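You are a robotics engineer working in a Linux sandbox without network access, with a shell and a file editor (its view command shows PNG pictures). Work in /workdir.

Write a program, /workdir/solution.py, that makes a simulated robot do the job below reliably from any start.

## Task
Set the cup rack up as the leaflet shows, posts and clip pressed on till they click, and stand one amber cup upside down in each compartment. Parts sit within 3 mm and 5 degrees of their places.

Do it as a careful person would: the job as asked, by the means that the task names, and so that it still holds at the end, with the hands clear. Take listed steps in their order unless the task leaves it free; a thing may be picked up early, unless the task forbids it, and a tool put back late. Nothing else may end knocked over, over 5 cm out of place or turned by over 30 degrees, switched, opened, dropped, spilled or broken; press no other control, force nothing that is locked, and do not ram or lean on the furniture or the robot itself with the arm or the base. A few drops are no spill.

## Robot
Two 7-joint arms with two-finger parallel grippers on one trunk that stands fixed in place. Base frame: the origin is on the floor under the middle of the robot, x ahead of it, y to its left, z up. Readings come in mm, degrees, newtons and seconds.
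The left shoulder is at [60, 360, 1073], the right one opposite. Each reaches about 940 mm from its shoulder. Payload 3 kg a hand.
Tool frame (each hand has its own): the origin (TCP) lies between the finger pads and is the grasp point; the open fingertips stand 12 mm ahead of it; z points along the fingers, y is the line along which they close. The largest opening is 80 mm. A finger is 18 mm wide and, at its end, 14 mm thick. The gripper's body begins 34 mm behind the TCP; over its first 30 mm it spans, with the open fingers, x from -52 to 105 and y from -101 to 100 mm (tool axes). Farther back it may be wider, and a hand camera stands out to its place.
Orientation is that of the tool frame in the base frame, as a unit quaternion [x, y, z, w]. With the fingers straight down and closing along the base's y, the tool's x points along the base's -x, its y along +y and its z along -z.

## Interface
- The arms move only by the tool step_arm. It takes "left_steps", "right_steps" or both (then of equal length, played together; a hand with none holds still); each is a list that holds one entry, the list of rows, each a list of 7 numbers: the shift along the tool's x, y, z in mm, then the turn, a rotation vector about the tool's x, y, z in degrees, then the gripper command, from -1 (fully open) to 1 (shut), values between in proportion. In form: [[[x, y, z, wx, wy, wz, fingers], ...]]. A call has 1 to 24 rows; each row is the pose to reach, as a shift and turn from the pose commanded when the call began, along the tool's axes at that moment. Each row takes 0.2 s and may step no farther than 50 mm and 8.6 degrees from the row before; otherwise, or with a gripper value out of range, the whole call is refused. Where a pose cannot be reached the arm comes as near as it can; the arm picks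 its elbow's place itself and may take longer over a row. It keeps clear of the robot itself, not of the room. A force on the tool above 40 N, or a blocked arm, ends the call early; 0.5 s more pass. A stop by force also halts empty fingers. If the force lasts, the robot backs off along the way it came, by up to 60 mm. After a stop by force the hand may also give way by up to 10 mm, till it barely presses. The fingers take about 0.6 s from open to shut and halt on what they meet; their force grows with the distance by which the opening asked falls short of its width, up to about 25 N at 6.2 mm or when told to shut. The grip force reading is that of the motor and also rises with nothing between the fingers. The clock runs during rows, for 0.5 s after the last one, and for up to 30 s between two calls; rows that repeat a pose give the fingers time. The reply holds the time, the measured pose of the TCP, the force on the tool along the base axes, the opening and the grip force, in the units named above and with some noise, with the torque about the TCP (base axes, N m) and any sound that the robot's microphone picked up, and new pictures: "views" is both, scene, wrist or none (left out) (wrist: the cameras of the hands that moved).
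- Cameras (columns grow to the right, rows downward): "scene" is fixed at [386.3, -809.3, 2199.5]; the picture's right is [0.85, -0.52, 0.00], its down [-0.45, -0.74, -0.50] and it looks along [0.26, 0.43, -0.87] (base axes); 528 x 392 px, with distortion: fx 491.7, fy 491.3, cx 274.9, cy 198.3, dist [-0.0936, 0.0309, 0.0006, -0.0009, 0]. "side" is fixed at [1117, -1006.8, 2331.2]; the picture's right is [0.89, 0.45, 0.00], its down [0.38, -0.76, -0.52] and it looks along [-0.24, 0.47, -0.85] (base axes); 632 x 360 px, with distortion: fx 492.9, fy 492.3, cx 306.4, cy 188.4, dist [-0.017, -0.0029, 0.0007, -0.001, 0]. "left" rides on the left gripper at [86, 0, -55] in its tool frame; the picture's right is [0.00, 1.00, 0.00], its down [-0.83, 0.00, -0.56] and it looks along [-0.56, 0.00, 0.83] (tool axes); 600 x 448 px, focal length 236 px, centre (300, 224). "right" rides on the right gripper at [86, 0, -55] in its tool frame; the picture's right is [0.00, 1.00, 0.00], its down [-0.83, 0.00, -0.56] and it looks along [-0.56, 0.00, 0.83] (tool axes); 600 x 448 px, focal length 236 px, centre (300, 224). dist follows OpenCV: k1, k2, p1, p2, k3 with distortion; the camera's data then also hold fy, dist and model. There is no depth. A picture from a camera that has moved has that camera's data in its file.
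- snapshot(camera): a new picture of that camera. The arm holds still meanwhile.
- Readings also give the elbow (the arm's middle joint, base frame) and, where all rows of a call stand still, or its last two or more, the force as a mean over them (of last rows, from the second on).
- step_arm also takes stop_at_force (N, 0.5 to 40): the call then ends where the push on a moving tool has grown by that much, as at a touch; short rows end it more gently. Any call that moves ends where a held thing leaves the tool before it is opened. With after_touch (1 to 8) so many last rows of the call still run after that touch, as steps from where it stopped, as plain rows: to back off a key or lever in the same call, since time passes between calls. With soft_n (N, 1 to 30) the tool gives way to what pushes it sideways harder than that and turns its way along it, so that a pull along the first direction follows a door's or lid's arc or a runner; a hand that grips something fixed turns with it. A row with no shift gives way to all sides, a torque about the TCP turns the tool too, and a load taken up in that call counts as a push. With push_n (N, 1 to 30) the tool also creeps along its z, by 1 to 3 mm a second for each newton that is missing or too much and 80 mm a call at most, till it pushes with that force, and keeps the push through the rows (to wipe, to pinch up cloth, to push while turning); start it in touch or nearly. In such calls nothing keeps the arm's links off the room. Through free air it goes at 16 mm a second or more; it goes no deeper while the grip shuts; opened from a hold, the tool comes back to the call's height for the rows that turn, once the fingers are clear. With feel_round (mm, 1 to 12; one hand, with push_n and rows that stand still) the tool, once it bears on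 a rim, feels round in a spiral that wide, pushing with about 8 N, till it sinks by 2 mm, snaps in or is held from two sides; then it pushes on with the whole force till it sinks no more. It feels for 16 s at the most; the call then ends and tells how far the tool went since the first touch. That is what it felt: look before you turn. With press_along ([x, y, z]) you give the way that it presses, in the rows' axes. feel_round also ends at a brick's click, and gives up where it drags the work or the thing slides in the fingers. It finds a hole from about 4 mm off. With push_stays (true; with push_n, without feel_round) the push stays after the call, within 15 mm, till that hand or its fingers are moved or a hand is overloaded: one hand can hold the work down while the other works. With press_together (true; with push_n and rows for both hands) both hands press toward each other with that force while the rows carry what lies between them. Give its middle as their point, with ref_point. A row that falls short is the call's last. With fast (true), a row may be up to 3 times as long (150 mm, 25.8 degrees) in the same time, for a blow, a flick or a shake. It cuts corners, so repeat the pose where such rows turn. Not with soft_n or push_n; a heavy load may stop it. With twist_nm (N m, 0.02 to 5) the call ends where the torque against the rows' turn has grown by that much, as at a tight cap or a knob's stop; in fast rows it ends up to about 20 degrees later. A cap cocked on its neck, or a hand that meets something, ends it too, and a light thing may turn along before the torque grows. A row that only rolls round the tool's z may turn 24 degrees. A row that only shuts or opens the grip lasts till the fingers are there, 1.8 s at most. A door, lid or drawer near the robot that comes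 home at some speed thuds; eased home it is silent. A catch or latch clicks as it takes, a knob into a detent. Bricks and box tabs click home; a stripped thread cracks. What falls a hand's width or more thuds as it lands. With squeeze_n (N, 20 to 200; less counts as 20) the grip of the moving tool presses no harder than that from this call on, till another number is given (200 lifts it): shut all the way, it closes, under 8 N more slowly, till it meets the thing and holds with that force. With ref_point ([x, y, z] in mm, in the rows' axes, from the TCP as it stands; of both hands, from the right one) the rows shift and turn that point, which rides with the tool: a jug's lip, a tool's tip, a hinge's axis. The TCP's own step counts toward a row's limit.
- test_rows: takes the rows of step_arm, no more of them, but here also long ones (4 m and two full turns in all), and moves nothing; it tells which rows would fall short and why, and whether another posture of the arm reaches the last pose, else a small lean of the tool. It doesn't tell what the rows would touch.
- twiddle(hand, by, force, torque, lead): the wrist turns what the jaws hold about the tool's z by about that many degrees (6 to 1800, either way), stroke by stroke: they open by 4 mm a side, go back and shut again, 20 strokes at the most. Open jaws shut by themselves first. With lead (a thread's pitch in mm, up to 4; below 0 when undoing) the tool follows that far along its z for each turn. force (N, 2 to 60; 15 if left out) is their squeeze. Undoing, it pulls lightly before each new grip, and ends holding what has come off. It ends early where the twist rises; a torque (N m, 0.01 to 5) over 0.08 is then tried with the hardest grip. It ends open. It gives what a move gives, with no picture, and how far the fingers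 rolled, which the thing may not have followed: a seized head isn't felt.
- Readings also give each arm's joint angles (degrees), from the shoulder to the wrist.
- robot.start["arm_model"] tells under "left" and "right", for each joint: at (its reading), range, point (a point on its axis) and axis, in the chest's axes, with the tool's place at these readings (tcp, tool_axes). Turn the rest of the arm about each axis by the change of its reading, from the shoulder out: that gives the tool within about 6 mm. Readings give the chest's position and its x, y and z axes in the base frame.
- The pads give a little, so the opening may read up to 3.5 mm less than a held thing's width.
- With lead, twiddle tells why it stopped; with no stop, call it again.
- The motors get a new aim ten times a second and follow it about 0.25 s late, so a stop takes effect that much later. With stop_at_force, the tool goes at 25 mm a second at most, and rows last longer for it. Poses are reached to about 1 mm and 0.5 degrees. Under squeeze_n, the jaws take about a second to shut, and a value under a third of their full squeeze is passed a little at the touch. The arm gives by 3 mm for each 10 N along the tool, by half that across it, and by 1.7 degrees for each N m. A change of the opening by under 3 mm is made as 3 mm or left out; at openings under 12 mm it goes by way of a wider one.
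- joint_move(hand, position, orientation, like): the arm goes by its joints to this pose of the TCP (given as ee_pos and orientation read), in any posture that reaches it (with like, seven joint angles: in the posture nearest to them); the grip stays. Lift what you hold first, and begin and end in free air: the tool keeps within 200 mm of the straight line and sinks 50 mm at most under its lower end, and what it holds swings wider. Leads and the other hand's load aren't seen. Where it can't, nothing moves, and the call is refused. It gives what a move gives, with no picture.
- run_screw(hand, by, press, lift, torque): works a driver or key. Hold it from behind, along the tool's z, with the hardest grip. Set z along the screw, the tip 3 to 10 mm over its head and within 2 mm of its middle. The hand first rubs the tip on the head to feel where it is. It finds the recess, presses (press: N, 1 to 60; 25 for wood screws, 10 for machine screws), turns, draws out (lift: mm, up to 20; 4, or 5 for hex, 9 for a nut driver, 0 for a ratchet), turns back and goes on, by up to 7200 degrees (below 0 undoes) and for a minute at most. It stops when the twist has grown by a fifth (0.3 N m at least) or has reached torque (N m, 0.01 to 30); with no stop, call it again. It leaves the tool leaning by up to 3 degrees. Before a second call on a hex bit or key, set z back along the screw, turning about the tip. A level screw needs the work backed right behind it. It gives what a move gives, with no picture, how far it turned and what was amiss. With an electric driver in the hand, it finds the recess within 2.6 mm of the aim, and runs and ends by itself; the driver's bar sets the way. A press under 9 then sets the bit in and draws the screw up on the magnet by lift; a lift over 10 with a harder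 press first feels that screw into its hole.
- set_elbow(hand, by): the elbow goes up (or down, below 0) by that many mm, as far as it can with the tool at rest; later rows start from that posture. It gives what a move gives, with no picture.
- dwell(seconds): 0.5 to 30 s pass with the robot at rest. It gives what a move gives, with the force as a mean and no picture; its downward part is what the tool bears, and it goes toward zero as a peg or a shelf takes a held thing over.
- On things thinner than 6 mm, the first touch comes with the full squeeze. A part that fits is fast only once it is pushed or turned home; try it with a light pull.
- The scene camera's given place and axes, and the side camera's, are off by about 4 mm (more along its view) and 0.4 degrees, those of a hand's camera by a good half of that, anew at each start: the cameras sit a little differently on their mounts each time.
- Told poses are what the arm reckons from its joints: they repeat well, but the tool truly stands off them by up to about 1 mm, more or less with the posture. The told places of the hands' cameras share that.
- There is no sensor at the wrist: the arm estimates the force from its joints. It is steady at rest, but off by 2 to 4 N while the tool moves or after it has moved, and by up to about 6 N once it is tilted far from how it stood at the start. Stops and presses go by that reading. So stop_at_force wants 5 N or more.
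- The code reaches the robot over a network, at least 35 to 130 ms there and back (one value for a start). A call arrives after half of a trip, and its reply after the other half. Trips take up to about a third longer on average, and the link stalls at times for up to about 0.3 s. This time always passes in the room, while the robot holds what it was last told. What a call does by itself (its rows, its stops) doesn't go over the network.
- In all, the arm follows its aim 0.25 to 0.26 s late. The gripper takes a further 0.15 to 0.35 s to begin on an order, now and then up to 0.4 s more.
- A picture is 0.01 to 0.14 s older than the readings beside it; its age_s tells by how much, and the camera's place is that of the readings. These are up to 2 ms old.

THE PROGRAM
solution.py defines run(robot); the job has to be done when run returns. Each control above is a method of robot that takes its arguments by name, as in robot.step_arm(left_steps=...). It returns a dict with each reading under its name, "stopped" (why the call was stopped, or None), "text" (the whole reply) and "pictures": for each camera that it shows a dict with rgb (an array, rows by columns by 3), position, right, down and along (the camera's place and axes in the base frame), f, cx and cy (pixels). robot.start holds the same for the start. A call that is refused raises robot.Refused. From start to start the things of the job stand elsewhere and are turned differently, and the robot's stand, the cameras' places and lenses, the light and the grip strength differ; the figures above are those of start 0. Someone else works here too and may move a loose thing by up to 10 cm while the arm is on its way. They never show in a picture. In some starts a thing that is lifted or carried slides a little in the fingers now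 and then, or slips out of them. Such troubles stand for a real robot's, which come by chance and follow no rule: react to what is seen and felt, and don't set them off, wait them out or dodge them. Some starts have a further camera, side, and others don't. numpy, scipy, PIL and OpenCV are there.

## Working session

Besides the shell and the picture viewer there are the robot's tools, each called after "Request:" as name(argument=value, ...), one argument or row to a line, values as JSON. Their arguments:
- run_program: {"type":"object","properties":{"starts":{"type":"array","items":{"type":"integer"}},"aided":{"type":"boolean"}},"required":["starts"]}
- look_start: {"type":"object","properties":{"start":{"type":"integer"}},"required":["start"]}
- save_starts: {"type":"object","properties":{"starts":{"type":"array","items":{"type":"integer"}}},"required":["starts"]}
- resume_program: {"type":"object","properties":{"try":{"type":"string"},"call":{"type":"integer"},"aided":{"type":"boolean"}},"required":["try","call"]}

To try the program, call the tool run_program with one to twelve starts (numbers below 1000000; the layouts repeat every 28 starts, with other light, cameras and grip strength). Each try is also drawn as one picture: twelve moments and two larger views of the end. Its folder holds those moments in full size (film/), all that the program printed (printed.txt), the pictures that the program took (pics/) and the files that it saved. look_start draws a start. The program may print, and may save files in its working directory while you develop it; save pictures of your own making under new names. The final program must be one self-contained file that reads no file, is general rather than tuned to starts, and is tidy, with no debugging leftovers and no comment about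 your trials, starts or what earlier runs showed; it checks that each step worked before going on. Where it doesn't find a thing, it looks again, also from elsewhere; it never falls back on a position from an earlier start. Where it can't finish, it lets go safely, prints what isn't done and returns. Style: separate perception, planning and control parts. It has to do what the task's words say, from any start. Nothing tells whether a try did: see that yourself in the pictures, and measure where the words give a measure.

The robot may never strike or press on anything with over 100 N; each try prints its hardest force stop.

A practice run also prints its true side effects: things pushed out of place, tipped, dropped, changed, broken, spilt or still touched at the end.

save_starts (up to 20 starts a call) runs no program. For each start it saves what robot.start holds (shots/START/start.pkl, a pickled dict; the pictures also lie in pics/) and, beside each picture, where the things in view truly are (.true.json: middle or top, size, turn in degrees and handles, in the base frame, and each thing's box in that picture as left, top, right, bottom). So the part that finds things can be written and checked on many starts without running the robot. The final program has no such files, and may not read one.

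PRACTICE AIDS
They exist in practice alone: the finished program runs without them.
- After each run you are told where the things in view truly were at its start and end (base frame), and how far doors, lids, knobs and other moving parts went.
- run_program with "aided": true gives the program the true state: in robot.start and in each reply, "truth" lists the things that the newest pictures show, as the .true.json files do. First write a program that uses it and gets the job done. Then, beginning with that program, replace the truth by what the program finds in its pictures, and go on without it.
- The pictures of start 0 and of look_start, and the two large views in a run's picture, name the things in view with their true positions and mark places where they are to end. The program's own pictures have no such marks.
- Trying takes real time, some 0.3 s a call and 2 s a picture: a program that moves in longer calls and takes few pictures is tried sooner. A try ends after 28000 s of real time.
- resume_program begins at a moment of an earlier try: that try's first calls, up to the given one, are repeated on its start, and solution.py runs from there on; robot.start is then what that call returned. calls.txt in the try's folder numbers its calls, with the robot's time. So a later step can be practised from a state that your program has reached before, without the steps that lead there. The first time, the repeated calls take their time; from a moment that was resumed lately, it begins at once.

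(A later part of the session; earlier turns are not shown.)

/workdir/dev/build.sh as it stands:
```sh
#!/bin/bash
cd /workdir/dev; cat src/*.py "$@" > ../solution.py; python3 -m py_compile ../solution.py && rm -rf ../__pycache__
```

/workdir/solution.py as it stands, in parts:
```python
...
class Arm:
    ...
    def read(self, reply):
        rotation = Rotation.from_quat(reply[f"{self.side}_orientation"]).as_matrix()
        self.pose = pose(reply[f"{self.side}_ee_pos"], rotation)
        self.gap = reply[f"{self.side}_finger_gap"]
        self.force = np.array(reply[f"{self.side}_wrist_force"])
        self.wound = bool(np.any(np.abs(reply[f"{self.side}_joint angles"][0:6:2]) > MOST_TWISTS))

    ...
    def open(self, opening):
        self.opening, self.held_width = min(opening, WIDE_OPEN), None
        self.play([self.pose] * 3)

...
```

```bash
cd /workdir/dev && cat src/30_vision.py src/40_finding.py
```

```text
# ======================================================================================
# Perception: pictures, colours and the fitting of shapes to edges
# ======================================================================================

def ramp(values, low, high):
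    return np.clip((values - low) / (high - low), 0, 1)


def sample(image, pixels):
    """The image at pixel positions of any array shape; zero outside it."""
    flat = np.clip(pixels.reshape(-1, 2), -9, 9999).astype(np.float32)
    padded = np.zeros((-(-max(len(flat), 1) // 512) * 512, 2), np.float32)
    padded[:len(flat)] = flat
    values = cv2.remap(image, padded.reshape(-1, 512, 2), None, cv2.INTER_LINEAR)
    return values.reshape(-1, *image.shape[2:])[:len(flat)].reshape(*pixels.shape[:-1], *image.shape[2:])


class View:
    """A picture of a hand camera, with the hands as they stood when it was taken."""

    def __init__(self, picture, side, hands, mount=np.eye(4), gains=np.ones(3)):
        axes = Rotation.from_matrix(np.array([picture[k] for k in ("right", "down", "along")], float).T)
        self.told = pose(picture["position"], axes.as_matrix())
        self.focal = picture["f"]
        self.centre = np.array([picture["cx"], picture["cy"]]) - 0.5
        self.side, self.hands = side, hands
        self.tool, self.gap = hands[side]
        self.raw = np.asarray(picture["rgb"])[..., :3]
        self.correct(mount, gains)

    def correct(self, mount, gains):
        """Applies the camera's mounting error (a pose in the tool frame) and its white balance."""
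        self.camera = self.tool @ mount @ inverse(self.tool) @ self.told
        self.rgb = cv2.GaussianBlur(np.minimum(self.raw * np.float32(gains / np.min(gains)), 255), (0, 0), 0.6)
        self._masks = {}

    def displace(self, motion):
        self.camera = motion @ self.camera

    @property
    def eye(self):
        return self.camera[:3, 3]

    def project(self, points):
        local = apply(inverse(self.camera), points)
        return local[..., :2] / np.maximum(local[..., 2:], 1e-3) * self.focal + self.centre

    def onto_level(self, pixels, z):
        """Where the rays through the pixels meet a level plane."""
        rays = np.c_[(pixels - self.centre) / self.focal, np.ones(len(pixels))] @ self.camera[:3, :3].T
        return self.eye + rays * (z - self.eye[2]) / np.minimum(rays[:, 2:], -1e-3)

    def framed(self, pixels, border=4):
        return np.all((pixels > border) & (pixels < np.array(self.raw.shape[1::-1]) - 1 - border), axis=-1)

    def sees(self, points, others=(), halo=0.5):
        """Which points lie in the picture and behind neither a hand nor another (shape, pose)."""
        seen = self.framed(self.project(points))
        screens = [(hand_solids(gap, side != self.side), tool, 1.5 if side == self.side else 4.0)
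                   for side, (tool, gap) in self.hands.items()]
        for solids, place, margin in screens + [(shape.solids, place, halo) for shape, place in others]:
            back = inverse(place)
            seen[seen] = ~hidden_by(solids, apply(back, self.eye), apply(back, points[seen]), margin)
        return seen

    def mask(self, colour):
        """How well each pixel has a colour, from 0 to 1."""
        if colour not in self._masks:
            self._masks[colour] = colour_mask(self.rgb, colour).astype(np.float32)
        return self._masks[colour]


# For each colour: the hues at which it fades in and out, and its least saturation.
COLOURS = {"tan": ((24, 32, 58, 75), 0.14), "orange": ((6, 12, 32, 38), 0.45), "amber": ((4, 10, 34, 40), 0.5),
           "red": ((-25, -15, 7, 12), 0.35), "green": ((65, 85, 160, 175), 0.22), "blue": ((195, 205, 255, 285), 0.22)}
# How far the glow of the tray moves the hue of a shaded side.
GLOW = {"green": -22, "blue": 22}


def colour_mask(rgb, colour):
    hue, saturation, value = cv2.split(cv2.cvtColor(rgb, cv2.COLOR_RGB2HSV))
    glare = ramp(value, 235, 250)
    if colour == "glare":
        return glare
    if colour == "dark":
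        return 1 - ramp(value, 70, 110)
    if colour == "grey":
        return 1 - ramp(saturation, 0.5, 0.7)
    hues, least = COLOURS[colour]
    hue = np.where(hue > 320, hue - 360, hue)
    yellowed, paled = 10 * glare, 0.4 * least * glare
    glow = GLOW.get(colour, 0) * (1 - ramp(value, 80, 110))
    fit = ramp(hue - np.minimum(glow, 0), *hues[:2]) * (1 - ramp(hue - np.maximum(glow, yellowed), *hues[2:]))
    fit *= ramp(saturation + paled, least, least + 0.12)
    if colour == "tan":
        fit *= 1 - ramp(saturation + 0.3 * glare, 0.62, 0.78)
    return fit * ramp(value, 12, 30)


def colour_share(views, shape, place, others=()):
    """The share of a shape's visible body that has its colour, and the share that is visible."""
    points = apply(place, shape.body)
    values = [sample(view.mask(shape.colour), view.project(points[view.sees(points, others)])) for view in views]
    seen = max(len(v) for v in values) / len(points)
    return (float(np.concatenate(values).mean()) if seen else 0.0), seen


PROFILE_STEP = 0.5


@dataclass
class Sighting:
    """A shape in a view. `place` gives its pose for the unknowns of a fit."""
    view: View
    shape: Shape
    place: callable
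    others: tuple = ()
    screened: bool = True

    def profiles(self, unknowns, reach):
        """Edge strength across each visible edge, within `reach` pixels, and how the edge moves with the unknowns."""
        view, place = self.view, self.place(unknowns)
        outline = self.shape.outline(apply(inverse(place), view.eye))
        if self.screened:
            outline = outline[view.sees(apply(place, outline[:, :3]), self.others)]
        points = outline[:, :3]
        pixels = view.project(apply(place, points))
        along = unit(view.project(apply(place, points + 0.1 * outline[:, 3:6])) - pixels)
        across = along[:, ::-1] * [-1, 1]
        brighter = ((view.project(apply(place, points + 0.1 * outline[:, 6:])) - pixels) * across).sum(axis=1)
        slopes = np.zeros((len(points), len(unknowns)))
        for k, step in enumerate(0.01 * np.eye(len(unknowns))):
            slopes[:, k] = ((view.project(apply(self.place(unknowns + step), points)) - pixels) * across).sum(1) / 0.01

        offsets = np.arange(-reach - 2, reach + 2.01, PROFILE_STEP)
        spots = pixels[:, None] + offsets[:, None] * across[:, None]
        before, middle, after = (sample(view.rgb, spots + t * along[:, None]) for t in (-1, 0, 1))
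        colours = (before + middle + after) / 3
        steps = colours[:, 5:-3] - colours[:, 3:-5]
        rise = np.linalg.norm(steps, axis=2) * (steps.sum(axis=2) * brighter[:, None] >= -1e-6)
        drift = np.linalg.norm(after - before, axis=2)[:, 4:-4] / 2
        floor = 5 + 0.06 * colours[:, 4:-4].mean(axis=2)
        strength = rise ** 2 / (rise ** 2 + floor ** 2 + 4 * drift ** 2)
        tinted = np.maximum(sample(view.mask(self.shape.colour), spots), 0.6 * sample(view.mask("glare"), spots))
        strength *= 0.75 if self.shape.glossy else 0.25 + 0.75 * np.maximum(tinted[:, :-8], tinted[:, 8:])
        strength *= view.framed(spots[:, 4:-4], 2)
        return rise, strength * (rise >= maximum_filter1d(rise, 7, axis=1)), slopes


@dataclass
class Fit:
    unknowns: np.ndarray
    support: float
    edges: int
    doubt: np.ndarray


def search_edges(peaks, slopes, spans, reach):
    """The change of the unknowns, within their spans, that lays the most edges on those seen."""
    thin = max(1, len(peaks) // 300)
    peaks, slopes = peaks[::thin], slopes[::thin]
    pace = np.maximum(np.sqrt(np.mean(slopes ** 2, axis=0)), 1e-6)
    counts = np.minimum(np.ceil(spans * pace / 0.7), 15000 ** (1 / np.count_nonzero(spans)) // 2).astype(int)
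    grid = np.stack(np.meshgrid(*[np.linspace(-s, s, 2 * n + 1) for s, n in zip(spans, counts)]), -1)
    grid = grid.reshape(-1, len(spans))
    blur = max(0.7, 0.8 * np.max(spans * pace / np.maximum(counts, 1))) / PROFILE_STEP
    wide = np.pad(peaks, ((0, 0), (12, 12)))
    wide = np.max([np.roll(wide, k, axis=1) * np.exp(-0.5 * (k / blur) ** 2) for k in range(-10, 11)], axis=0)
    columns = np.clip(np.rint((grid @ slopes.T + reach) / PROFILE_STEP) + 12, 0, wide.shape[1] - 1).astype(int)
    scores = wide[np.arange(len(peaks)), columns].mean(axis=1)
    scores -= 0.01 * ((grid / np.maximum(spans, 1e-6)) ** 2).sum(axis=1)
    return grid[np.argmax(scores)]


def fit_edges(sightings, spread, spans=None):
    """Fits the unknowns, expected within `spread` of zero, so that the shapes' edges meet those seen.

    With `spans`, the unknowns are first searched that far to either side.
    """
    spread = np.asarray(spread, float)
    unknowns = np.zeros(len(spread))

    def measure(reach):
        return [np.vstack(part) for part in zip(*(s.profiles(unknowns, reach) for s in sightings))]

    slopes = measure(1)[2]
    if len(slopes) < 10:
        return Fit(unknowns, 0.0, 0, spread)
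    if spans is not None:
        spans = np.asarray(spans, float)
        reach = int(np.clip(np.percentile(np.abs(slopes) @ spans, 90), 4, 45))
        unknowns = search_edges(*measure(reach)[1:], spans, reach)

    reach, support, normal = 4, 0.0, np.diag(spread ** -2.0)
    for tolerances in ((1.5, 1.2, 0.9), (0.8, 0.6, 0.5, 0.5)):
        rise, peaks, slopes = measure(reach)
        if len(slopes) < 10:
            return Fit(unknowns, 0.0, 0, spread)
        bend = np.minimum(rise[:, :-2] - 2 * rise[:, 1:-1] + rise[:, 2:], -1e-6)
        fraction = np.clip(0.5 * (rise[:, :-2] - rise[:, 2:]) / bend, -0.5, 0.5)
        found = (np.arange(1, rise.shape[1] - 1) + fraction) * PROFILE_STEP - reach
        change, rows = np.zeros(len(spread)), np.arange(len(slopes))
        for tolerance in tolerances:
            weights = peaks[:, 1:-1] * np.exp(-0.5 * ((found - (slopes @ change)[:, None]) / tolerance) ** 2)
            best = weights.argmax(axis=1)
            weighted = slopes.T * weights[rows, best]
            normal = weighted @ slopes + np.diag(spread ** -2.0)
            change = np.linalg.solve(normal, weighted @ found[rows, best] - unknowns / spread ** 2)
            support = float(weights[rows, best].mean())
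        unknowns = unknowns + change
    return Fit(unknowns, support, len(slopes), np.sqrt(np.diag(np.linalg.inv(normal))))


def alone(shape):
    return [(shape, np.eye(4))]


def placed_at(place, members):
    return [(shape, place @ own) for shape, own in members]


def obstacle_points(others):
    return np.vstack([np.zeros((0, 3))] + [apply(place, shape.skin) for shape, place in others])


def fit_pose(views, members, guess, spread, spans=None, others=(), pivot=None):
    """Refines the pose of a rigid group of (shape, pose in the group).

    The unknowns are a shift and a turn in the frame `pivot`, by default the group's own.
    """
    pivot = guess if pivot is None else pivot
    rest = inverse(pivot) @ guess
    sightings = []
    for k, (shape, own) in enumerate(members):
        screens = [*others, *placed_at(guess, members[:k] + members[k + 1:])]
        sightings += [Sighting(view, shape, lambda step, tail=rest @ own: pivot @ nudge(step) @ tail, screens)
                      for view in views]
    fit = fit_edges(sightings, spread, spans)
    return pivot @ nudge(fit.unknowns) @ rest, fit


def pads_sighting(view):
    """The view's own finger pads, for a fit whose first six unknowns move the camera in the tool frame."""
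    return Sighting(view, pads_shape(view.gap), lambda x: view.tool @ inverse(nudge(x)), screened=False)


# ======================================================================================
# Perception: finding things
# ======================================================================================

ON_LEVEL = (6, 6, 1.5, 0.15, 0.15, 3)


def white_gains(view, level):
    """Channel gains that turn the bare table top grey."""
    points = lattice(*[np.arange(*span, 12) for span in WORK_AREA], [level])
    colours = sample(view.raw.astype(np.float32), view.project(points[view.sees(points)]))
    bright, dim = colours.max(axis=1), colours.min(axis=1)
    plain = colours[(dim > 0.75 * bright) & (bright > 90) & (bright < 245)]
    if len(plain) < 30:
        return np.ones(3)
    middle = np.median(plain / plain.mean(axis=1, keepdims=True), axis=0)
    return 1 / middle


def evidence(view, colour, level):
    """Per pixel: above zero where it has the colour, below where it has not, zero where a hand hides the table."""
    rows, columns = np.mgrid[4:view.raw.shape[0]:8, 4:view.raw.shape[1]:8]
    clear = view.sees(view.onto_level(np.c_[columns.ravel(), rows.ravel()], level)).reshape(rows.shape)
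    clear = cv2.resize(clear.astype(np.float32), view.raw.shape[1::-1])
    return cv2.GaussianBlur((view.mask(colour) - 0.5) * clear, (0, 0), 1.5)


def rim_scores(maps, shape, poses, border):
    """For level poses (x, y, z, yaw): how much the shape's rim has its colour while a border round it has not."""
    cos, sin = np.cos(np.radians(poses[:, 3:])), np.sin(np.radians(poses[:, 3:]))

    def placed(points):
        x, y, z = points.T
        return np.stack([cos * x - sin * y, sin * x + cos * y, 0 * cos + z], -1) + poses[:, None, :3]

    rim = shape.body[::2]
    around = rim * [*(1 + border / np.abs(rim[:, :2]).max(axis=0)), 1]
    rings = [placed(points) for points in (rim, around, around * [1, 1, 0])]
    scores = np.zeros(len(poses))
    for view, image in maps:
        on_rim, by_rim, by_foot = (sample(image, view.project(ring)) for ring in rings)
        scores += (on_rim - np.minimum(by_rim, by_foot)).mean(axis=1)
    return scores


def find_level_thing(views, members, level, others=(), last_seen=None):
    """Searches the work area for the rack or the tray, the first of the members. Returns its pose and the fit."""
    shape = members[0][0]
    maps = [(view, evidence(view, shape.colour, level)) for view in views]
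    xs, ys = [np.arange(low + 70, high - 70, 14) for low, high in WORK_AREA]
    yaws = np.arange(-42, 43, 6.0) + (0 if last_seen is None else yaw_of(last_seen))
    poses = np.array(list(product(xs, ys, [level], yaws)))
    scores = rim_scores(maps, shape, poses, 24)
    peaks = np.flatnonzero(scores >= maximum_filter(scores.reshape(len(xs), len(ys), -1), 3).ravel())
    fine = np.array(list(product(np.arange(-21, 22, 3), np.arange(-21, 22, 3), [0], np.arange(-6, 6.1, 1.5))))
    results = [] if last_seen is None else [fit_pose(views, members, last_seen, ON_LEVEL, (9, 9, 0, 0, 0, 3), others)]
    for peak in peaks[np.argsort(-scores[peaks])[:3]]:
        near = poses[peak] + fine
        guess = upright(*near[np.argmax(rim_scores(maps, shape, near, 10))])
        for spans in ((8, 8, 0, 0, 0, 3), (32, 32, 0, 0, 0, 0), (17, 17, 0, 0, 0, 0), (4, 4, 4, 0, 0, 0)):
            guess, fit = fit_pose(views, members, guess, ON_LEVEL, spans, others)
        results.append((guess, fit))
    return max(results, key=lambda result: result[1].support * min(1, result[1].edges / 150))


def calibrate_mount(views, rack):
    """The mounting error of one hand's camera, from its finger pads and the level rack in its views."""
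    def seen_rack(view):
        return lambda x: view.tool @ inverse(nudge(x)) @ inverse(view.tool) @ rack @ nudge(x[6:])

    sightings = [pads_sighting(view) for view in views] * 2 + [Sighting(v, RACK, seen_rack(v)) for v in views]
    fit = fit_edges(sightings, (2, 2, 2, 0.4, 0.4, 0.4, 5, 5, 5, 0.001, 0.001, 2))
    return nudge(fit.unknowns), rack @ nudge(fit.unknowns[6:])


def shift_of_mount(views):
    """A first estimate of a camera's mounting error, from the finger pads alone."""
    fit = fit_edges([pads_sighting(view) for view in views], (5, 5, 5, 0.01, 0.01, 0.01), (9, 6, 9, 0, 0, 0))
    return nudge(fit.unknowns)


def amber_discs(view, z, step=2.0):
    """Points on a level plane where the view shows a ring of edges as wide as a cup's top, with amber inside."""
    xs, ys = [np.arange(*span, step) for span in WORK_AREA]
    pixels = view.project(lattice(xs, ys, [z])).reshape(len(xs), len(ys), 2)
    along_x, along_y = np.gradient(cv2.GaussianBlur(sample(view.rgb, pixels), (0, 0), 0.7), axis=(0, 1))
    xx, yy, xy = [(a * b).sum(axis=2) for a, b in ((along_x, along_x), (along_y, along_y), (along_x, along_y))]
    x, y = np.mgrid[-28:29:step, -28:29:step]
    radius, angle = np.hypot(x, y), np.arctan2(y, x)
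    ring = np.exp(-0.5 * ((radius - CUP_TOP_RADIUS) / 1.5) ** 2)
    rings = sum(cv2.filter2D(part / (xx + yy + 12), -1, ring * wave(2 * angle) / ring.sum())
                for part, wave in ((xx - yy, np.cos), (2 * xy, np.sin)))
    scores = rings * cv2.filter2D(sample(view.mask("amber"), pixels), -1, (radius < 18) / np.sum(radius < 18))
    peaks = np.argwhere((scores > 0.27) & (scores >= maximum_filter(scores, 11)))
    return [(xs[i], ys[j]) for i, j in sorted(peaks, key=lambda peak: -scores[tuple(peak)])[:16]]


def find_standing_cups(views, level, others):
    """The poses of the cups that stand in the views, either way up, and are not among the other (shape, pose)."""
    spread, flip = (4, 4, 5, 0.1, 0.1, 0.1), shift(z=CUP_HEIGHT) @ turn(y=180)
    guesses = [shift(x, y, level + MAT_HEIGHT) for view in views for x, y in amber_discs(view, level + MAT_HEIGHT + 91)]
    fits = [fit_pose(views, alone(CUP), guess, spread, (7, 7, 11, 0, 0, 0), others) for guess in guesses]
    found = []
    for place, _ in sorted(fits, key=lambda result: -result[1].support):
        screens = others + [(CUP, cup) for cup in found]
        if all(np.hypot(*(place - other)[:2, 3]) > 50 for shape, other in screens if shape is CUP):
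            mouth_up = fit_pose(views, alone(CUP), place @ flip, spread, (9, 9, 7, 0, 0, 0), screens)
            place, fit = fit_pose(views, alone(CUP), place, spread, None, screens)
            if 0.7 * mouth_up[1].support > max(fit.support, LEAST_SUPPORT):
                place, fit = mouth_up
            if fit.support * np.sqrt(fit.edges) > 3.1 and confirmed(views, CUP, place, fit, screens):
                found.append(place)
    return found
```

```bash
cd /workdir/dev && cat src/42_strays.py src/45_tracking.py
```

```text
# ======================================================================================
# Perception: finding a part that may lie in any way
# ======================================================================================

# For a part's colour: how far things of other colours, and the bare table, pass for it.
LOOKALIKES = {"grey": {"table": 1.0, "tan": 0.6, "orange": 0.0, "blue": 0.6, "red": 0.6},
              "amber": {"orange": 0.9, "red": 1.0}, "red": {"orange": 0.3, "amber": 1.0}}
CLUE_STEP = 2
STRAY_AREA = ((560.0, 960.0), (-680.0, 480.0))


class Clues:
    """What the pixels of a view say about a part that is not among the known things.

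    A pixel speaks for the part where it has its colour unexpectedly, and against it where it has another.
    """

    def __init__(self, view, colour, level, others):
        rows, columns = np.mgrid[:view.raw.shape[0]:CLUE_STEP, :view.raw.shape[1]:CLUE_STEP]
        pixels = np.c_[columns.ravel(), rows.ravel()]
        spots = view.onto_level(pixels, level)
        alike = {colour: 1.0, **LOOKALIKES.get(colour, {})}
        expected, free = np.full(len(spots), alike.get("table", 0.0)), view.sees(spots).astype(float)
        for shape, place in others:
            outline = view.project(apply(place, shape.skin))
            near = np.flatnonzero(np.all((pixels > outline.min(axis=0) - 8) & (pixels < outline.max(axis=0) + 8), axis=1))
            halo = 2.5 * alike.get(shape.colour, 0)
            hits = first_hits(shape.solids, apply(inverse(place), view.eye), apply(inverse(place), spots[near]), halo)
            free[near] = np.minimum(free[near], hits)
            if shape.colour in alike:
                expected[near[hits < 1]] = alike[shape.colour]
        mask = 1 - np.max([view.mask(c) for c in COLOURS], axis=0) if colour == "grey" else view.mask(colour)
        votes = maximum_filter(mask, 1 if colour == "grey" else 3)[rows, columns] * (2 - expected.reshape(rows.shape)) - 1
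        depths = (free * np.linalg.norm(spots - view.eye, axis=1)).reshape(rows.shape)
        self.view, self.image = view, np.float32(np.dstack([votes, depths]))
        self.pixels = pixels[(cv2.blur(votes, (2, 2)).ravel() > 0.3) & (free > 0)]

    def rate(self, bodies):
        """For bodies given by their points: the mean vote of the pixels on each, times the size of its silhouette."""
        pixels = self.view.project(bodies)
        votes, depths = np.moveaxis(sample(self.image, pixels / CLUE_STEP), -1, 0)
        distances = np.linalg.norm(bodies - self.view.eye, axis=2)
        x, y = np.moveaxis(pixels - pixels.mean(axis=1, keepdims=True), -1, 0) * distances / self.view.focal
        sizes = np.abs((x * x).mean(axis=1) * (y * y).mean(axis=1) - (x * y).mean(axis=1) ** 2) ** 0.25
        return sizes * (votes * (distances < depths + 8)).mean(axis=1)


class StraySearch:
    """A search in some views for a part that is not among the other (shape, pose)."""

    def __init__(self, views, shape, level, others):
        self.views, self.shape, self.level, self.others = views, shape, level, others
        self.random = np.random.default_rng(0)
        self.clues = [Clues(view, shape.colour, level, others) for view in views]
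        points = np.vstack([self.random.permutation(shape.body)[:20], self.random.choice(shape.skin, 50)])
        self.points = (points - shape.height / 2 * UP) * (1 - 3 / np.ptp(shape.skin, axis=0))
        self.heights = np.full(np.ptp(STRAY_AREA, axis=1).astype(int)[::-1] // 5, level + MAT_HEIGHT, np.float32)
        known = obstacle_points(others)
        columns, rows = np.clip(np.rint(self.on_map(known)), 0, np.array(self.heights.shape[::-1]) - 1).astype(int).T
        np.maximum.at(self.heights, (rows, columns), known[:, 2])
        self.heights = maximum_filter(self.heights, 3)

    @staticmethod
    def on_map(points):
        return (points[..., :2] - np.min(STRAY_AREA, axis=1)) / 5

    def footing(self, bodies):
        """For bodies given by their points: how likely each is at rest there, on the table or on a known thing."""
        heights = sample(self.heights, self.on_map(bodies))
        sunk, afloat = self.level - bodies[..., 2].min(axis=1), (bodies[..., 2] - heights).min(axis=1)
        return (np.median(heights, axis=1) > 0) * (1 - ramp(sunk, 0, 12)) * (1 - 0.5 * ramp(afloat, 6, 18))

    def rate(self, middles, turns):
        bodies = middles[:, None] + self.points @ turns.as_matrix().transpose(0, 2, 1)
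        scores = sum(clue.rate(bodies) for clue in self.clues)
        return np.minimum(scores, scores * self.footing(bodies))

    def evolve(self, middles, turns, scale):
        """Replaces each pose by the best of many that lie about `scale` away from it."""
        brood = 1500 // len(middles)
        parents = np.repeat(np.arange(len(middles)), brood)
        steps = self.random.normal(0, scale, (len(parents), 6)) * self.random.integers(0, 2, (len(parents), 6))
        steps[::brood] = 0
        levers = np.linalg.norm(np.cross(self.points[:, None], np.eye(3)), axis=2).mean(axis=0)
        middles, turns = middles[parents] + steps[:, :3], turns[parents] * Rotation.from_rotvec(steps[:, 3:] / levers)
        best = self.rate(middles, turns).reshape(-1, brood).argmax(axis=1) + np.arange(0, len(parents), brood)
        return middles[best], turns[best]

    def guesses(self, near=None):
        """The poses that the colours speak for, anywhere or near a point, the likeliest first."""
        middles = np.vstack([np.zeros((0, 3))] + [clue.view.onto_level(clue.pixels, self.level + height)
                                                  for clue in self.clues for height in (10, 25, 45, 65, 85)])
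        if near is not None:
            middles = middles[np.linalg.norm(middles - near, axis=1) < 80]
        if not len(middles):
            return []
        middles = self.random.choice(middles, 12000)
        angles = [self.random.choice(choice, len(middles))
                  for choice in (range(360), (-20, -10, 0, 0, 10, 20), (0, 30, 60, 90, 90))]
        turns = Rotation.from_euler("ZXY", np.transpose(angles), degrees=True)
        for count, scales in ((80, (14, 10, 10, 7, 7, 5)), (12, (7, 5, 4, 3, 3, 2, 2, 1.5, 1)), (12, ())):
            kept = spread_best(middles, self.rate(middles, turns), count, 12)
            middles, turns = middles[kept], turns[kept]
            for scale in scales:
                middles, turns = self.evolve(middles, turns, scale)
        return [pose(middle, rotation) @ shift(z=-self.shape.height / 2)
                for middle, rotation, score in zip(middles, turns.as_matrix(), self.rate(middles, turns)) if score > 0]

    def hints(self):
        """Up to two poses, well apart, that are worth a closer look."""
        guesses = self.guesses()
        middles = np.array([self.shape.middle_at(guess) for guess in guesses])
        return [guesses[k] for k in spread_best(middles, -np.arange(len(middles)), 2, 90)]

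    def find(self, hint):
        """The pose near a hint that colours and edges agree on, or None."""
        def merit(place, fit):
            body = apply(place @ shift(z=self.shape.height / 2), self.points)[None]
            colours = max(0.0, sum(clue.rate(body)[0] for clue in self.clues))
            return fit.support * np.sqrt(fit.edges * self.footing(body)[0]) * colours ** 0.25

        guesses = [hint, *self.guesses(self.shape.middle_at(hint))[:4]]
        results = [fit_free(self.views, self.shape, guess, self.others) for guess in guesses]
        for place, fit in sorted(results, key=lambda result: -merit(*result)):
            if merit(place, fit) > 4 and confirmed(self.views, self.shape, place, fit, self.others):
                return place
        return None


def spread_best(points, scores, count, spacing):
    """The indices of the best points that keep a distance from each other."""
    kept, left = [], np.argsort(-scores)
    while len(left) and len(kept) < count:
        kept.append(left[0])
        left = left[np.linalg.norm(points[left] - points[left[0]], axis=1) > spacing]
    return kept


def fit_free(views, shape, guess, others):
    """Fits a pose that may be off in every way, or upside down."""
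    middle, results = shift(z=shape.height / 2), []
    sideways = (0, 3, 3, 14, 0, 0) if shape.rounds else (3, 0.2 * np.ptp(shape.skin[:, 1]), 3, 0, 0, 0)
    for place in (guess, guess @ middle @ turn(y=180) @ inverse(middle)):
        for spans in ((6, 6, 8, 0, 0, 0), (3, 0, 3, 0, 14, 0), sideways, (3, 3, 5, 0, 0, 0)):
            place, fit = fit_pose(views, alone(shape), place, (5, 5, 5, 6, 8, 6), spans, others, place @ middle)
        results.append((place, fit))
    return max(results, key=lambda result: result[1].support)


# ======================================================================================
# Perception: keeping what is known up to date
# ======================================================================================

LEAST_SUPPORT = 0.17


def confirmed(views, shape, place, fit, others, least_colour=0.4):
    """Whether both the edges and the colour of a shape are seen where a fit has put it."""
    share, seen = colour_share(views, shape, place, others)
    return fit.support > LEAST_SUPPORT and seen > 0.1 and share > least_colour


def sight_carrier(world, views, carrier, least_colour):
    """Where the views show the rack or the tray, close to its known place; None if it is not there."""
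    others = world.others(carrier, *world.load(carrier))
    guess = upright(*carrier.pose[:2, 3], world.level, yaw_of(carrier.pose))
    place, fit = fit_pose(views, world.members(carrier), guess, ON_LEVEL, (9, 9, 0, 0, 0, 3), others)
    return place if confirmed(views, carrier.shape, place, fit, world.others(carrier), least_colour) else None


def track_carrier(world, views, carrier, least_colour=0.4):
    place = sight_carrier(world, views, carrier, least_colour)
    if place is not None:
        carrier.put(place)
    return place is not None


def find_carrier(world, views, carrier):
    """Looks for the rack or the tray all over the work area."""
    others = world.others(carrier, *world.load(carrier))
    place, fit = find_level_thing(views, world.members(carrier), world.level, others, carrier.pose)
    found = confirmed(views, carrier.shape, place, fit, others + placed_at(place, world.members(carrier)[1:]))
    if found:
        carrier.put(place)
    return found


def track_together(world, main, second, carrier):
    """Tracks a carrier in the main view, and moves the second view so that the two agree on it."""
    first, again = (sight_carrier(world, [view], carrier, 0.1) for view in (main, second))
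    if first is None or again is None or apart(first, again)[0] > 7:
        return False
    carrier.put(first)
    second.displace(first @ inverse(again))
    return True


def align_views(world, views, near):
    """Moves the views so that they agree on the rack or the tray, whichever is nearer to a point."""
    carrier = min((world.rack, world.tray), key=lambda thing: np.linalg.norm(thing.middle - near))
    for view in views:
        seen = sight_carrier(world, [view], carrier, 0.1)
        if seen is not None and apart(seen, carrier.pose)[0] < 7:
            view.displace(carrier.pose @ inverse(seen))


def likeliest(results):
    """The best (pose, fit) of some (likelihood, pose, fit)."""
    return max(results, key=lambda result: result[0] * result[2].support)[1:]


def refit_lengthwise(views, shape, place, fit, others):
    """A divider's long edges fit as well where it is shifted along itself, so such shifts are tried, too."""
    results = [(1.0, place, fit)]
    for guess in (place @ shift(y=y) for y in range(-80, 81, 20)):
        found = fit_pose(views, alone(shape), guess, (1, 8, 8, 5, 0.5, 0.5), (0, 11, 16, 9, 0, 0), others)
        results.append((0.82 * min(1, found[1].edges / max(fit.edges, 1)), *found))
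    return likeliest(results)


def track_part(world, views, part, searches, pivot=None, lengthwise=False):
    """Updates a part's pose by the best of some searches (likelihood, spread, spans). Returns whether it is seen."""
    others = world.others(part)
    place, fit = likeliest([(likelihood, *fit_pose(views, alone(part.shape), part.pose, spread, spans, others, pivot))
                            for likelihood, spread, spans in searches])
    if lengthwise:
        place, fit = refit_lengthwise(views, part.shape, place, fit, others)
    seen = confirmed(views, part.shape, place, fit, others)
    if seen:
        part.put(place, part.carrier, part.seat)
    return seen


def track_resting(world, views, part):
    """A part at rest can have been shifted on the level."""
    spread, pivot = (2, 2, 0.5, 0.05, 0.05, 1), upright(*part.middle, yaw_of(part.pose))
    searches = [(1.0, spread, (5, 5, 0, 0, 0, 0)), (0.85, spread, (10, 14, 0, 0, 0, 0))]
    return track_part(world, views, part, searches, pivot)


def track_seated(world, views, part):
    return track_part(world, views, part, [(1.0, (3, 3, 1, 0.05, 0.05, 0.5), (5, 5, 0, 0, 0, 0)),
                                           (0.8, (3, 3, 3, 2, 2, 2), (8, 12, 10, 0, 0, 0))])


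def track_held(world, views, part):
    """Between the pads, a part can slide along them and turn about their closing line."""
    slid, turned = (1.5, 0.8, 4, 0.1, 0.05, 0.1), (4, 1, 4, 1, 5, 1)
    searches = [(1.0, slid, (3, 1.5, 3, 0, 0, 0)), (0.95, slid, (14, 0, 14, 0, 0, 0)),
                (0.8 if part.shape.glossy else 0.92, turned, (3, 1.5, 3, 0, 4, 0)), (0.8, turned, (14, 0, 14, 0, 14, 0))]
    seen = track_part(world, views, part, searches, part.carrier.pose, lengthwise=part.shape in DIVIDERS)
    return seen and clearance(part.shape.solids, inverse(part.own)[None, :3, 3]) < 12


def track_passed(world, views, part):
    """A part that was picked up as it lay may also be the other way round."""
    others = world.others(part)
    place, fit = fit_free(views, part.shape, part.pose, others)
    seen = confirmed(views, part.shape, place, fit, others)
    if seen:
        part.put(nearest_like(part.shape, place, part.pose), part.carrier)
    return seen


def track_before_taking(world, views, thing):
    """Updates a thing and what carries it. Returns whether it is still there."""
    if thing.shape in (RACK, TRAY):
        return track_carrier(world, views, thing, least_colour=0.72)
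    if thing.carrier:
        track_carrier(world, views, thing.carrier)
    return track_resting(world, views, thing)


def forget_missing(world, views):
    """Drops the loose parts whose places the views show well, but without them."""
    for part in list(world.parts):
        close = min(np.linalg.norm(view.eye - part.pose[:3, 3]) for view in views) < 430
        if close and not part.seat and colour_share(views, part.shape, part.pose, world.others(part))[1] > 0.4:
            if not track_resting(world, views, part):
                world.parts.remove(part)


def find_standing_parts(world, views, shape):
    """Adds the parts of a shape that stand in the views and are not known yet. The tray's colour passes for a cup's."""
    if shape is CUP:
        for place in find_standing_cups(views, world.level, world.others()):
            if world.carrier_under(place[:3, 3]) is not world.tray:
                world.add(CUP, place)
        return
    for own in world.free_stands(shape):
        part = Thing(shape, own, world.tray)
        if track_resting(world, views, part):
            world.add(shape, part.pose)
```

```bash
cd /workdir/dev && cp -r src old/src_019 && ./build.sh && awk 'length>120{print FILENAME": "FNR": "length": "$0}' src/*.py; python3 - <<'E'
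import ast,re,collections
s=open('/workdir/solution.py').read()
t=ast.parse(s)
names=[]
for n in ast.walk(t):
    if isinstance(n,(ast.FunctionDef,ast.ClassDef)): names.append(n.name)
    elif isinstance(n,(ast.Import,ast.ImportFrom)): names+=[a.asname or a.name for a in n.names]
for n in t.body:
    if isinstance(n,ast.Assign):
        for x in ast.walk(n.targets[0]):
            if isinstance(x,ast.Name): names.append(x.id)
for nm in names:
    if len(re.findall(r'\b'+nm+r'\b',s))<2: print('unused',nm)
for f in ast.walk(t):
    if isinstance(f,ast.FunctionDef):
        st={x.id for x in ast.walk(f) if isinstance(x,ast.Name) and isinstance(x.ctx,ast.Store)}|{a.arg for a in f.args.args}
        ld={x.id for x in ast.walk(f) if isinstance(x,ast.Name) and isinstance(x.ctx,ast.Load)}
        u=st-ld-{'_','self'}
        if u: print(f.name,u)
E
cat devlog.py | head -80
```

```text
src/25_world.py: 116: 123:         points = [apply(inverse(seat.place) @ part.own, part.shape.skin) for part in self.load(self.rack) if not part.seat]
src/42_strays.py: 26: 122:             near = np.flatnonzero(np.all((pixels > outline.min(axis=0) - 8) & (pixels < outline.max(axis=0) + 8), axis=1))
src/42_strays.py: 33: 122:         votes = maximum_filter(mask, 1 if colour == "grey" else 3)[rows, columns] * (2 - expected.reshape(rows.shape)) - 1
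src/45_tracking.py: 101: 121:                 (0.8 if part.shape.glossy else 0.92, turned, (3, 1.5, 3, 0, 4, 0)), (0.8, turned, (14, 0, 14, 0, 14, 0))]
src/60_planning.py: 125: 122:         tops = [obstacles[below, 2].max(initial=level + MAT_HEIGHT) for below in tree.query_ball_point(points[:, :2], 28)]
src/60_planning.py: 239: 122:         tools = [part.pose @ shift(z=part.shape.height) @ pointing(yaw, lean) @ shift(z=-12) for yaw in range(0, 360, 30)]
src/60_planning.py: 249: 122:         return [Grasp(part.own @ spin @ grasp.tool, grasp.width, grasp.cost + 0.05 * part.own[0, 3] + abs(part.own[1, 3]))
src/65_handover.py: 7: 124:                                                   in ((9, 8, 0), (13, 0, 14), (21, 0, 28), (32, 0, 45)) for side in (1, -1)]
src/65_handover.py: 34: 121:         found += [(shift(z=middle) @ turn(x=side) @ shift(x), shape.height, 4) for side in (90, -90) for x in (0, 4, -4)]
src/65_handover.py: 83: 122:                    if any(plan_delivery(world, side, part, inverse(grasp.tool), goal, 2.0) is not None for goal in goals)]
src/65_handover.py: 147: 124:     return max(moves, key=lambda move: taken.query(apply(move, skin)[:, :2])[0].min() - strain_of(side, move @ tool)) @ tool
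src/80_skills.py: 5: 124: LOOKOUTS = {name: np.array([790.0, y, TABLE_HEIGHT + 30]) for name, y in (("left", 200), ("middle", -100), ("right", -400))}
unused run


# ---- development logging ----
import pickle as _pk, time as _tm, sys as _sys, os as _os, traceback as _tb
np.set_printoptions(precision=1,suppress=True,linewidth=200)
_st={'n':0,'t0':_tm.time()}
def dbg(*a):
    with open('log.txt','a') as f: print(*[round(float(x),2) if isinstance(x,(float,np.floating)) else x for x in a],file=f)
def _where():
    f=_sys._getframe(2);n=[]
    while f and f.f_code.co_name!='run':
        if f.f_code.co_name not in('play','move','<listcomp>','wrapped','fill','look_from'): n.append(f.f_code.co_name)
        f=f.f_back
    return '/'.join(n[:2][::-1])
_call=Arms.call
def _c(self,control,**kw):
    r=_call(self,control,**kw);_st['n']+=1;_st['text']=r.get('text')
    side='left' if 'left_steps' in kw or kw.get('hand')=='left' else 'right';a=self[side]
    dbg(f"#{_st['n']} t{r['time']:.0f} w{_tm.time()-_st['t0']:.0f} {_where()} {side[0].upper()}",a.pose[:3,3],'g',a.gap,'F',a.force,'j',*[int(x) for x in r[side+'_joint angles'][:3]],'HEARD '+r['heard'] if r.get('heard') else '',(r['stopped'] or '')[15:130].split(';')[0],*[l for l in r['text'].split('\n') if 'out of reach' in l])
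    return r
Arms.call=_c
def _l(self):
    r=self.arms.robot.snapshot(camera=self.side)
    v=View(r["pictures"][self.side],self.side,{a.side:(a.pose,a.gap) for a in self.arms.values()},self.mount,self.gains)
    _st['n']+=1;v.n=_st['n'];v.truth=r.get('truth')
    _os.makedirs('views',exist_ok=True)
    w=_st.get('world');tag=lambda c: None if c is None else getattr(c,'side',None) or c.shape.name
    _pk.dump(dict(raw=cv2.imencode('.png',v.raw)[1],told=v.told,f=v.focal,side=v.side,hands=v.hands,mount=self.mount,gains=self.gains,truth=r.get('truth'),level=w.level,
        things=[(t.shape.name,t.pose) for t in w.things()],tags=[(tag(t.carrier),t.seat and t.seat.name) for t in w.things()]),open(f"views/{_st['n']:03d}.pkl",'wb'))
    dbg(f"#{_st['n']} look {self.side[0].upper()} {_where()}")
    return v
Arm.look=_l
_winit=World.__init__
def _wi(self,*a,**k): _winit(self,*a,**k);_st.setdefault('world',self)
World.__init__=_wi
def _after(name,show):
    f=globals().get(name)
    if f is None: return
    def wrapped(*a,**k):
        t=_tm.process_time();r=f(*a,**k);_st['cpu']=_tm.process_time()-t;show(r,*a,**k);return r
    globals()[name]=wrapped
_after('confirmed',lambda r,views,shape,place,fit,others,*a:dbg('   ','ok' if r else 'NO',shape.name,place[:3,3],round(yaw_of(place),1),'d',fit.unknowns,'s',fit.support,fit.edges,'c',*colour_share(views,shape,place,others)))
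_after('plan_transfer',lambda r,*a,**k:dbg('   plan',*((r.side,'cost',r.cost,'lean',180-tilt_of(r.leave),'roll',roll_of(r.side,r.take),roll_of(r.side,r.leave),'spare',spare_reach(r.side,r.take),spare_reach(r.side,r.leave)) if r else ['none']),'cpu',_st['cpu']))
_after('calibrate_mount',lambda r,*a:dbg('   mount',as_step(r[0]),as_step(r[1])))
_after('shift_of_mount',lambda r,*a:dbg('   mount0',as_step(r)))
def _ti(self,*a): Exception.__init__(self,*a);dbg('TROUBLE',*a);(('short' in a[0]) or a[0][0]!='t' or 'row' in a[0]) and dbg('TEXT',repr(_st.get('text')))
Trouble.__init__=_ti
_fill=Worker.fill
def _f(self,seat,*a): dbg('==',seat.name);return _fill(self,seat,*a)
Worker.fill=_f;_f.__code__=_f.__code__.replace(co_name='fill')
_holds=Seat.holds
def _h(self,own,slack=0.0):
    r=_holds(self,own,slack);e=as_step(inverse(nearest_like(self.shape,self.place,own))@own)
    if np.linalg.norm(e[:3])<25: dbg('    sits' if r else '    OFF',self.name,(own-self.place)[:3,3],e[3:])
    return r
Seat.holds=_h
_att=Job.attempt
def _a(self,words,action):
    if not words.endswith(('cup','post','divider','clip')): dbg('==',words)
    return _att(self,words,action)
Job.attempt=_a
_run=run
def run(robot):
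    try: _run(robot)
    except Exception: dbg(_tb.format_exc());raise
    finally: print('calls',_st['n'],'wall',round(_tm.time()-_st['t0']))
_gs=StraySearch.guesses
def _g(self,*a):
    r=_gs(self,*a);dbg('   guesses',self.shape.name,[getattr(v,'n',0) for v in self.views],*[f'{apply(g,self.shape.height/2*UP)} t{tilt_of(g):.0f}' for g in r[:2]]);return r
StraySearch.guesses=_g
_fd=StraySearch.find
def _fi(self,*a):
    r=_fd(self,*a);m=r is not None and apply(r,self.shape.height/2*UP)
    dbg('   FOUND',self.shape.name,[v.n for v in self.views],*(['none'] if r is None else [m,f't{tilt_of(r):.0f}','true',*{str((t['centre'],t['tilt'])) for v in self.views for t in v.truth or [] if np.linalg.norm(t['centre']-m)<30}]));return r
StraySearch.find=_fi
_after('plan_rescue',lambda r,*a:dbg('   rescue',*((r.side,r.take[:3,3],'lean',lean_of(r.take),'w',r.grasp.width,r.grasp.slack,r.grasp.skew) if r else ['none']),'cpu',_st['cpu']))
```

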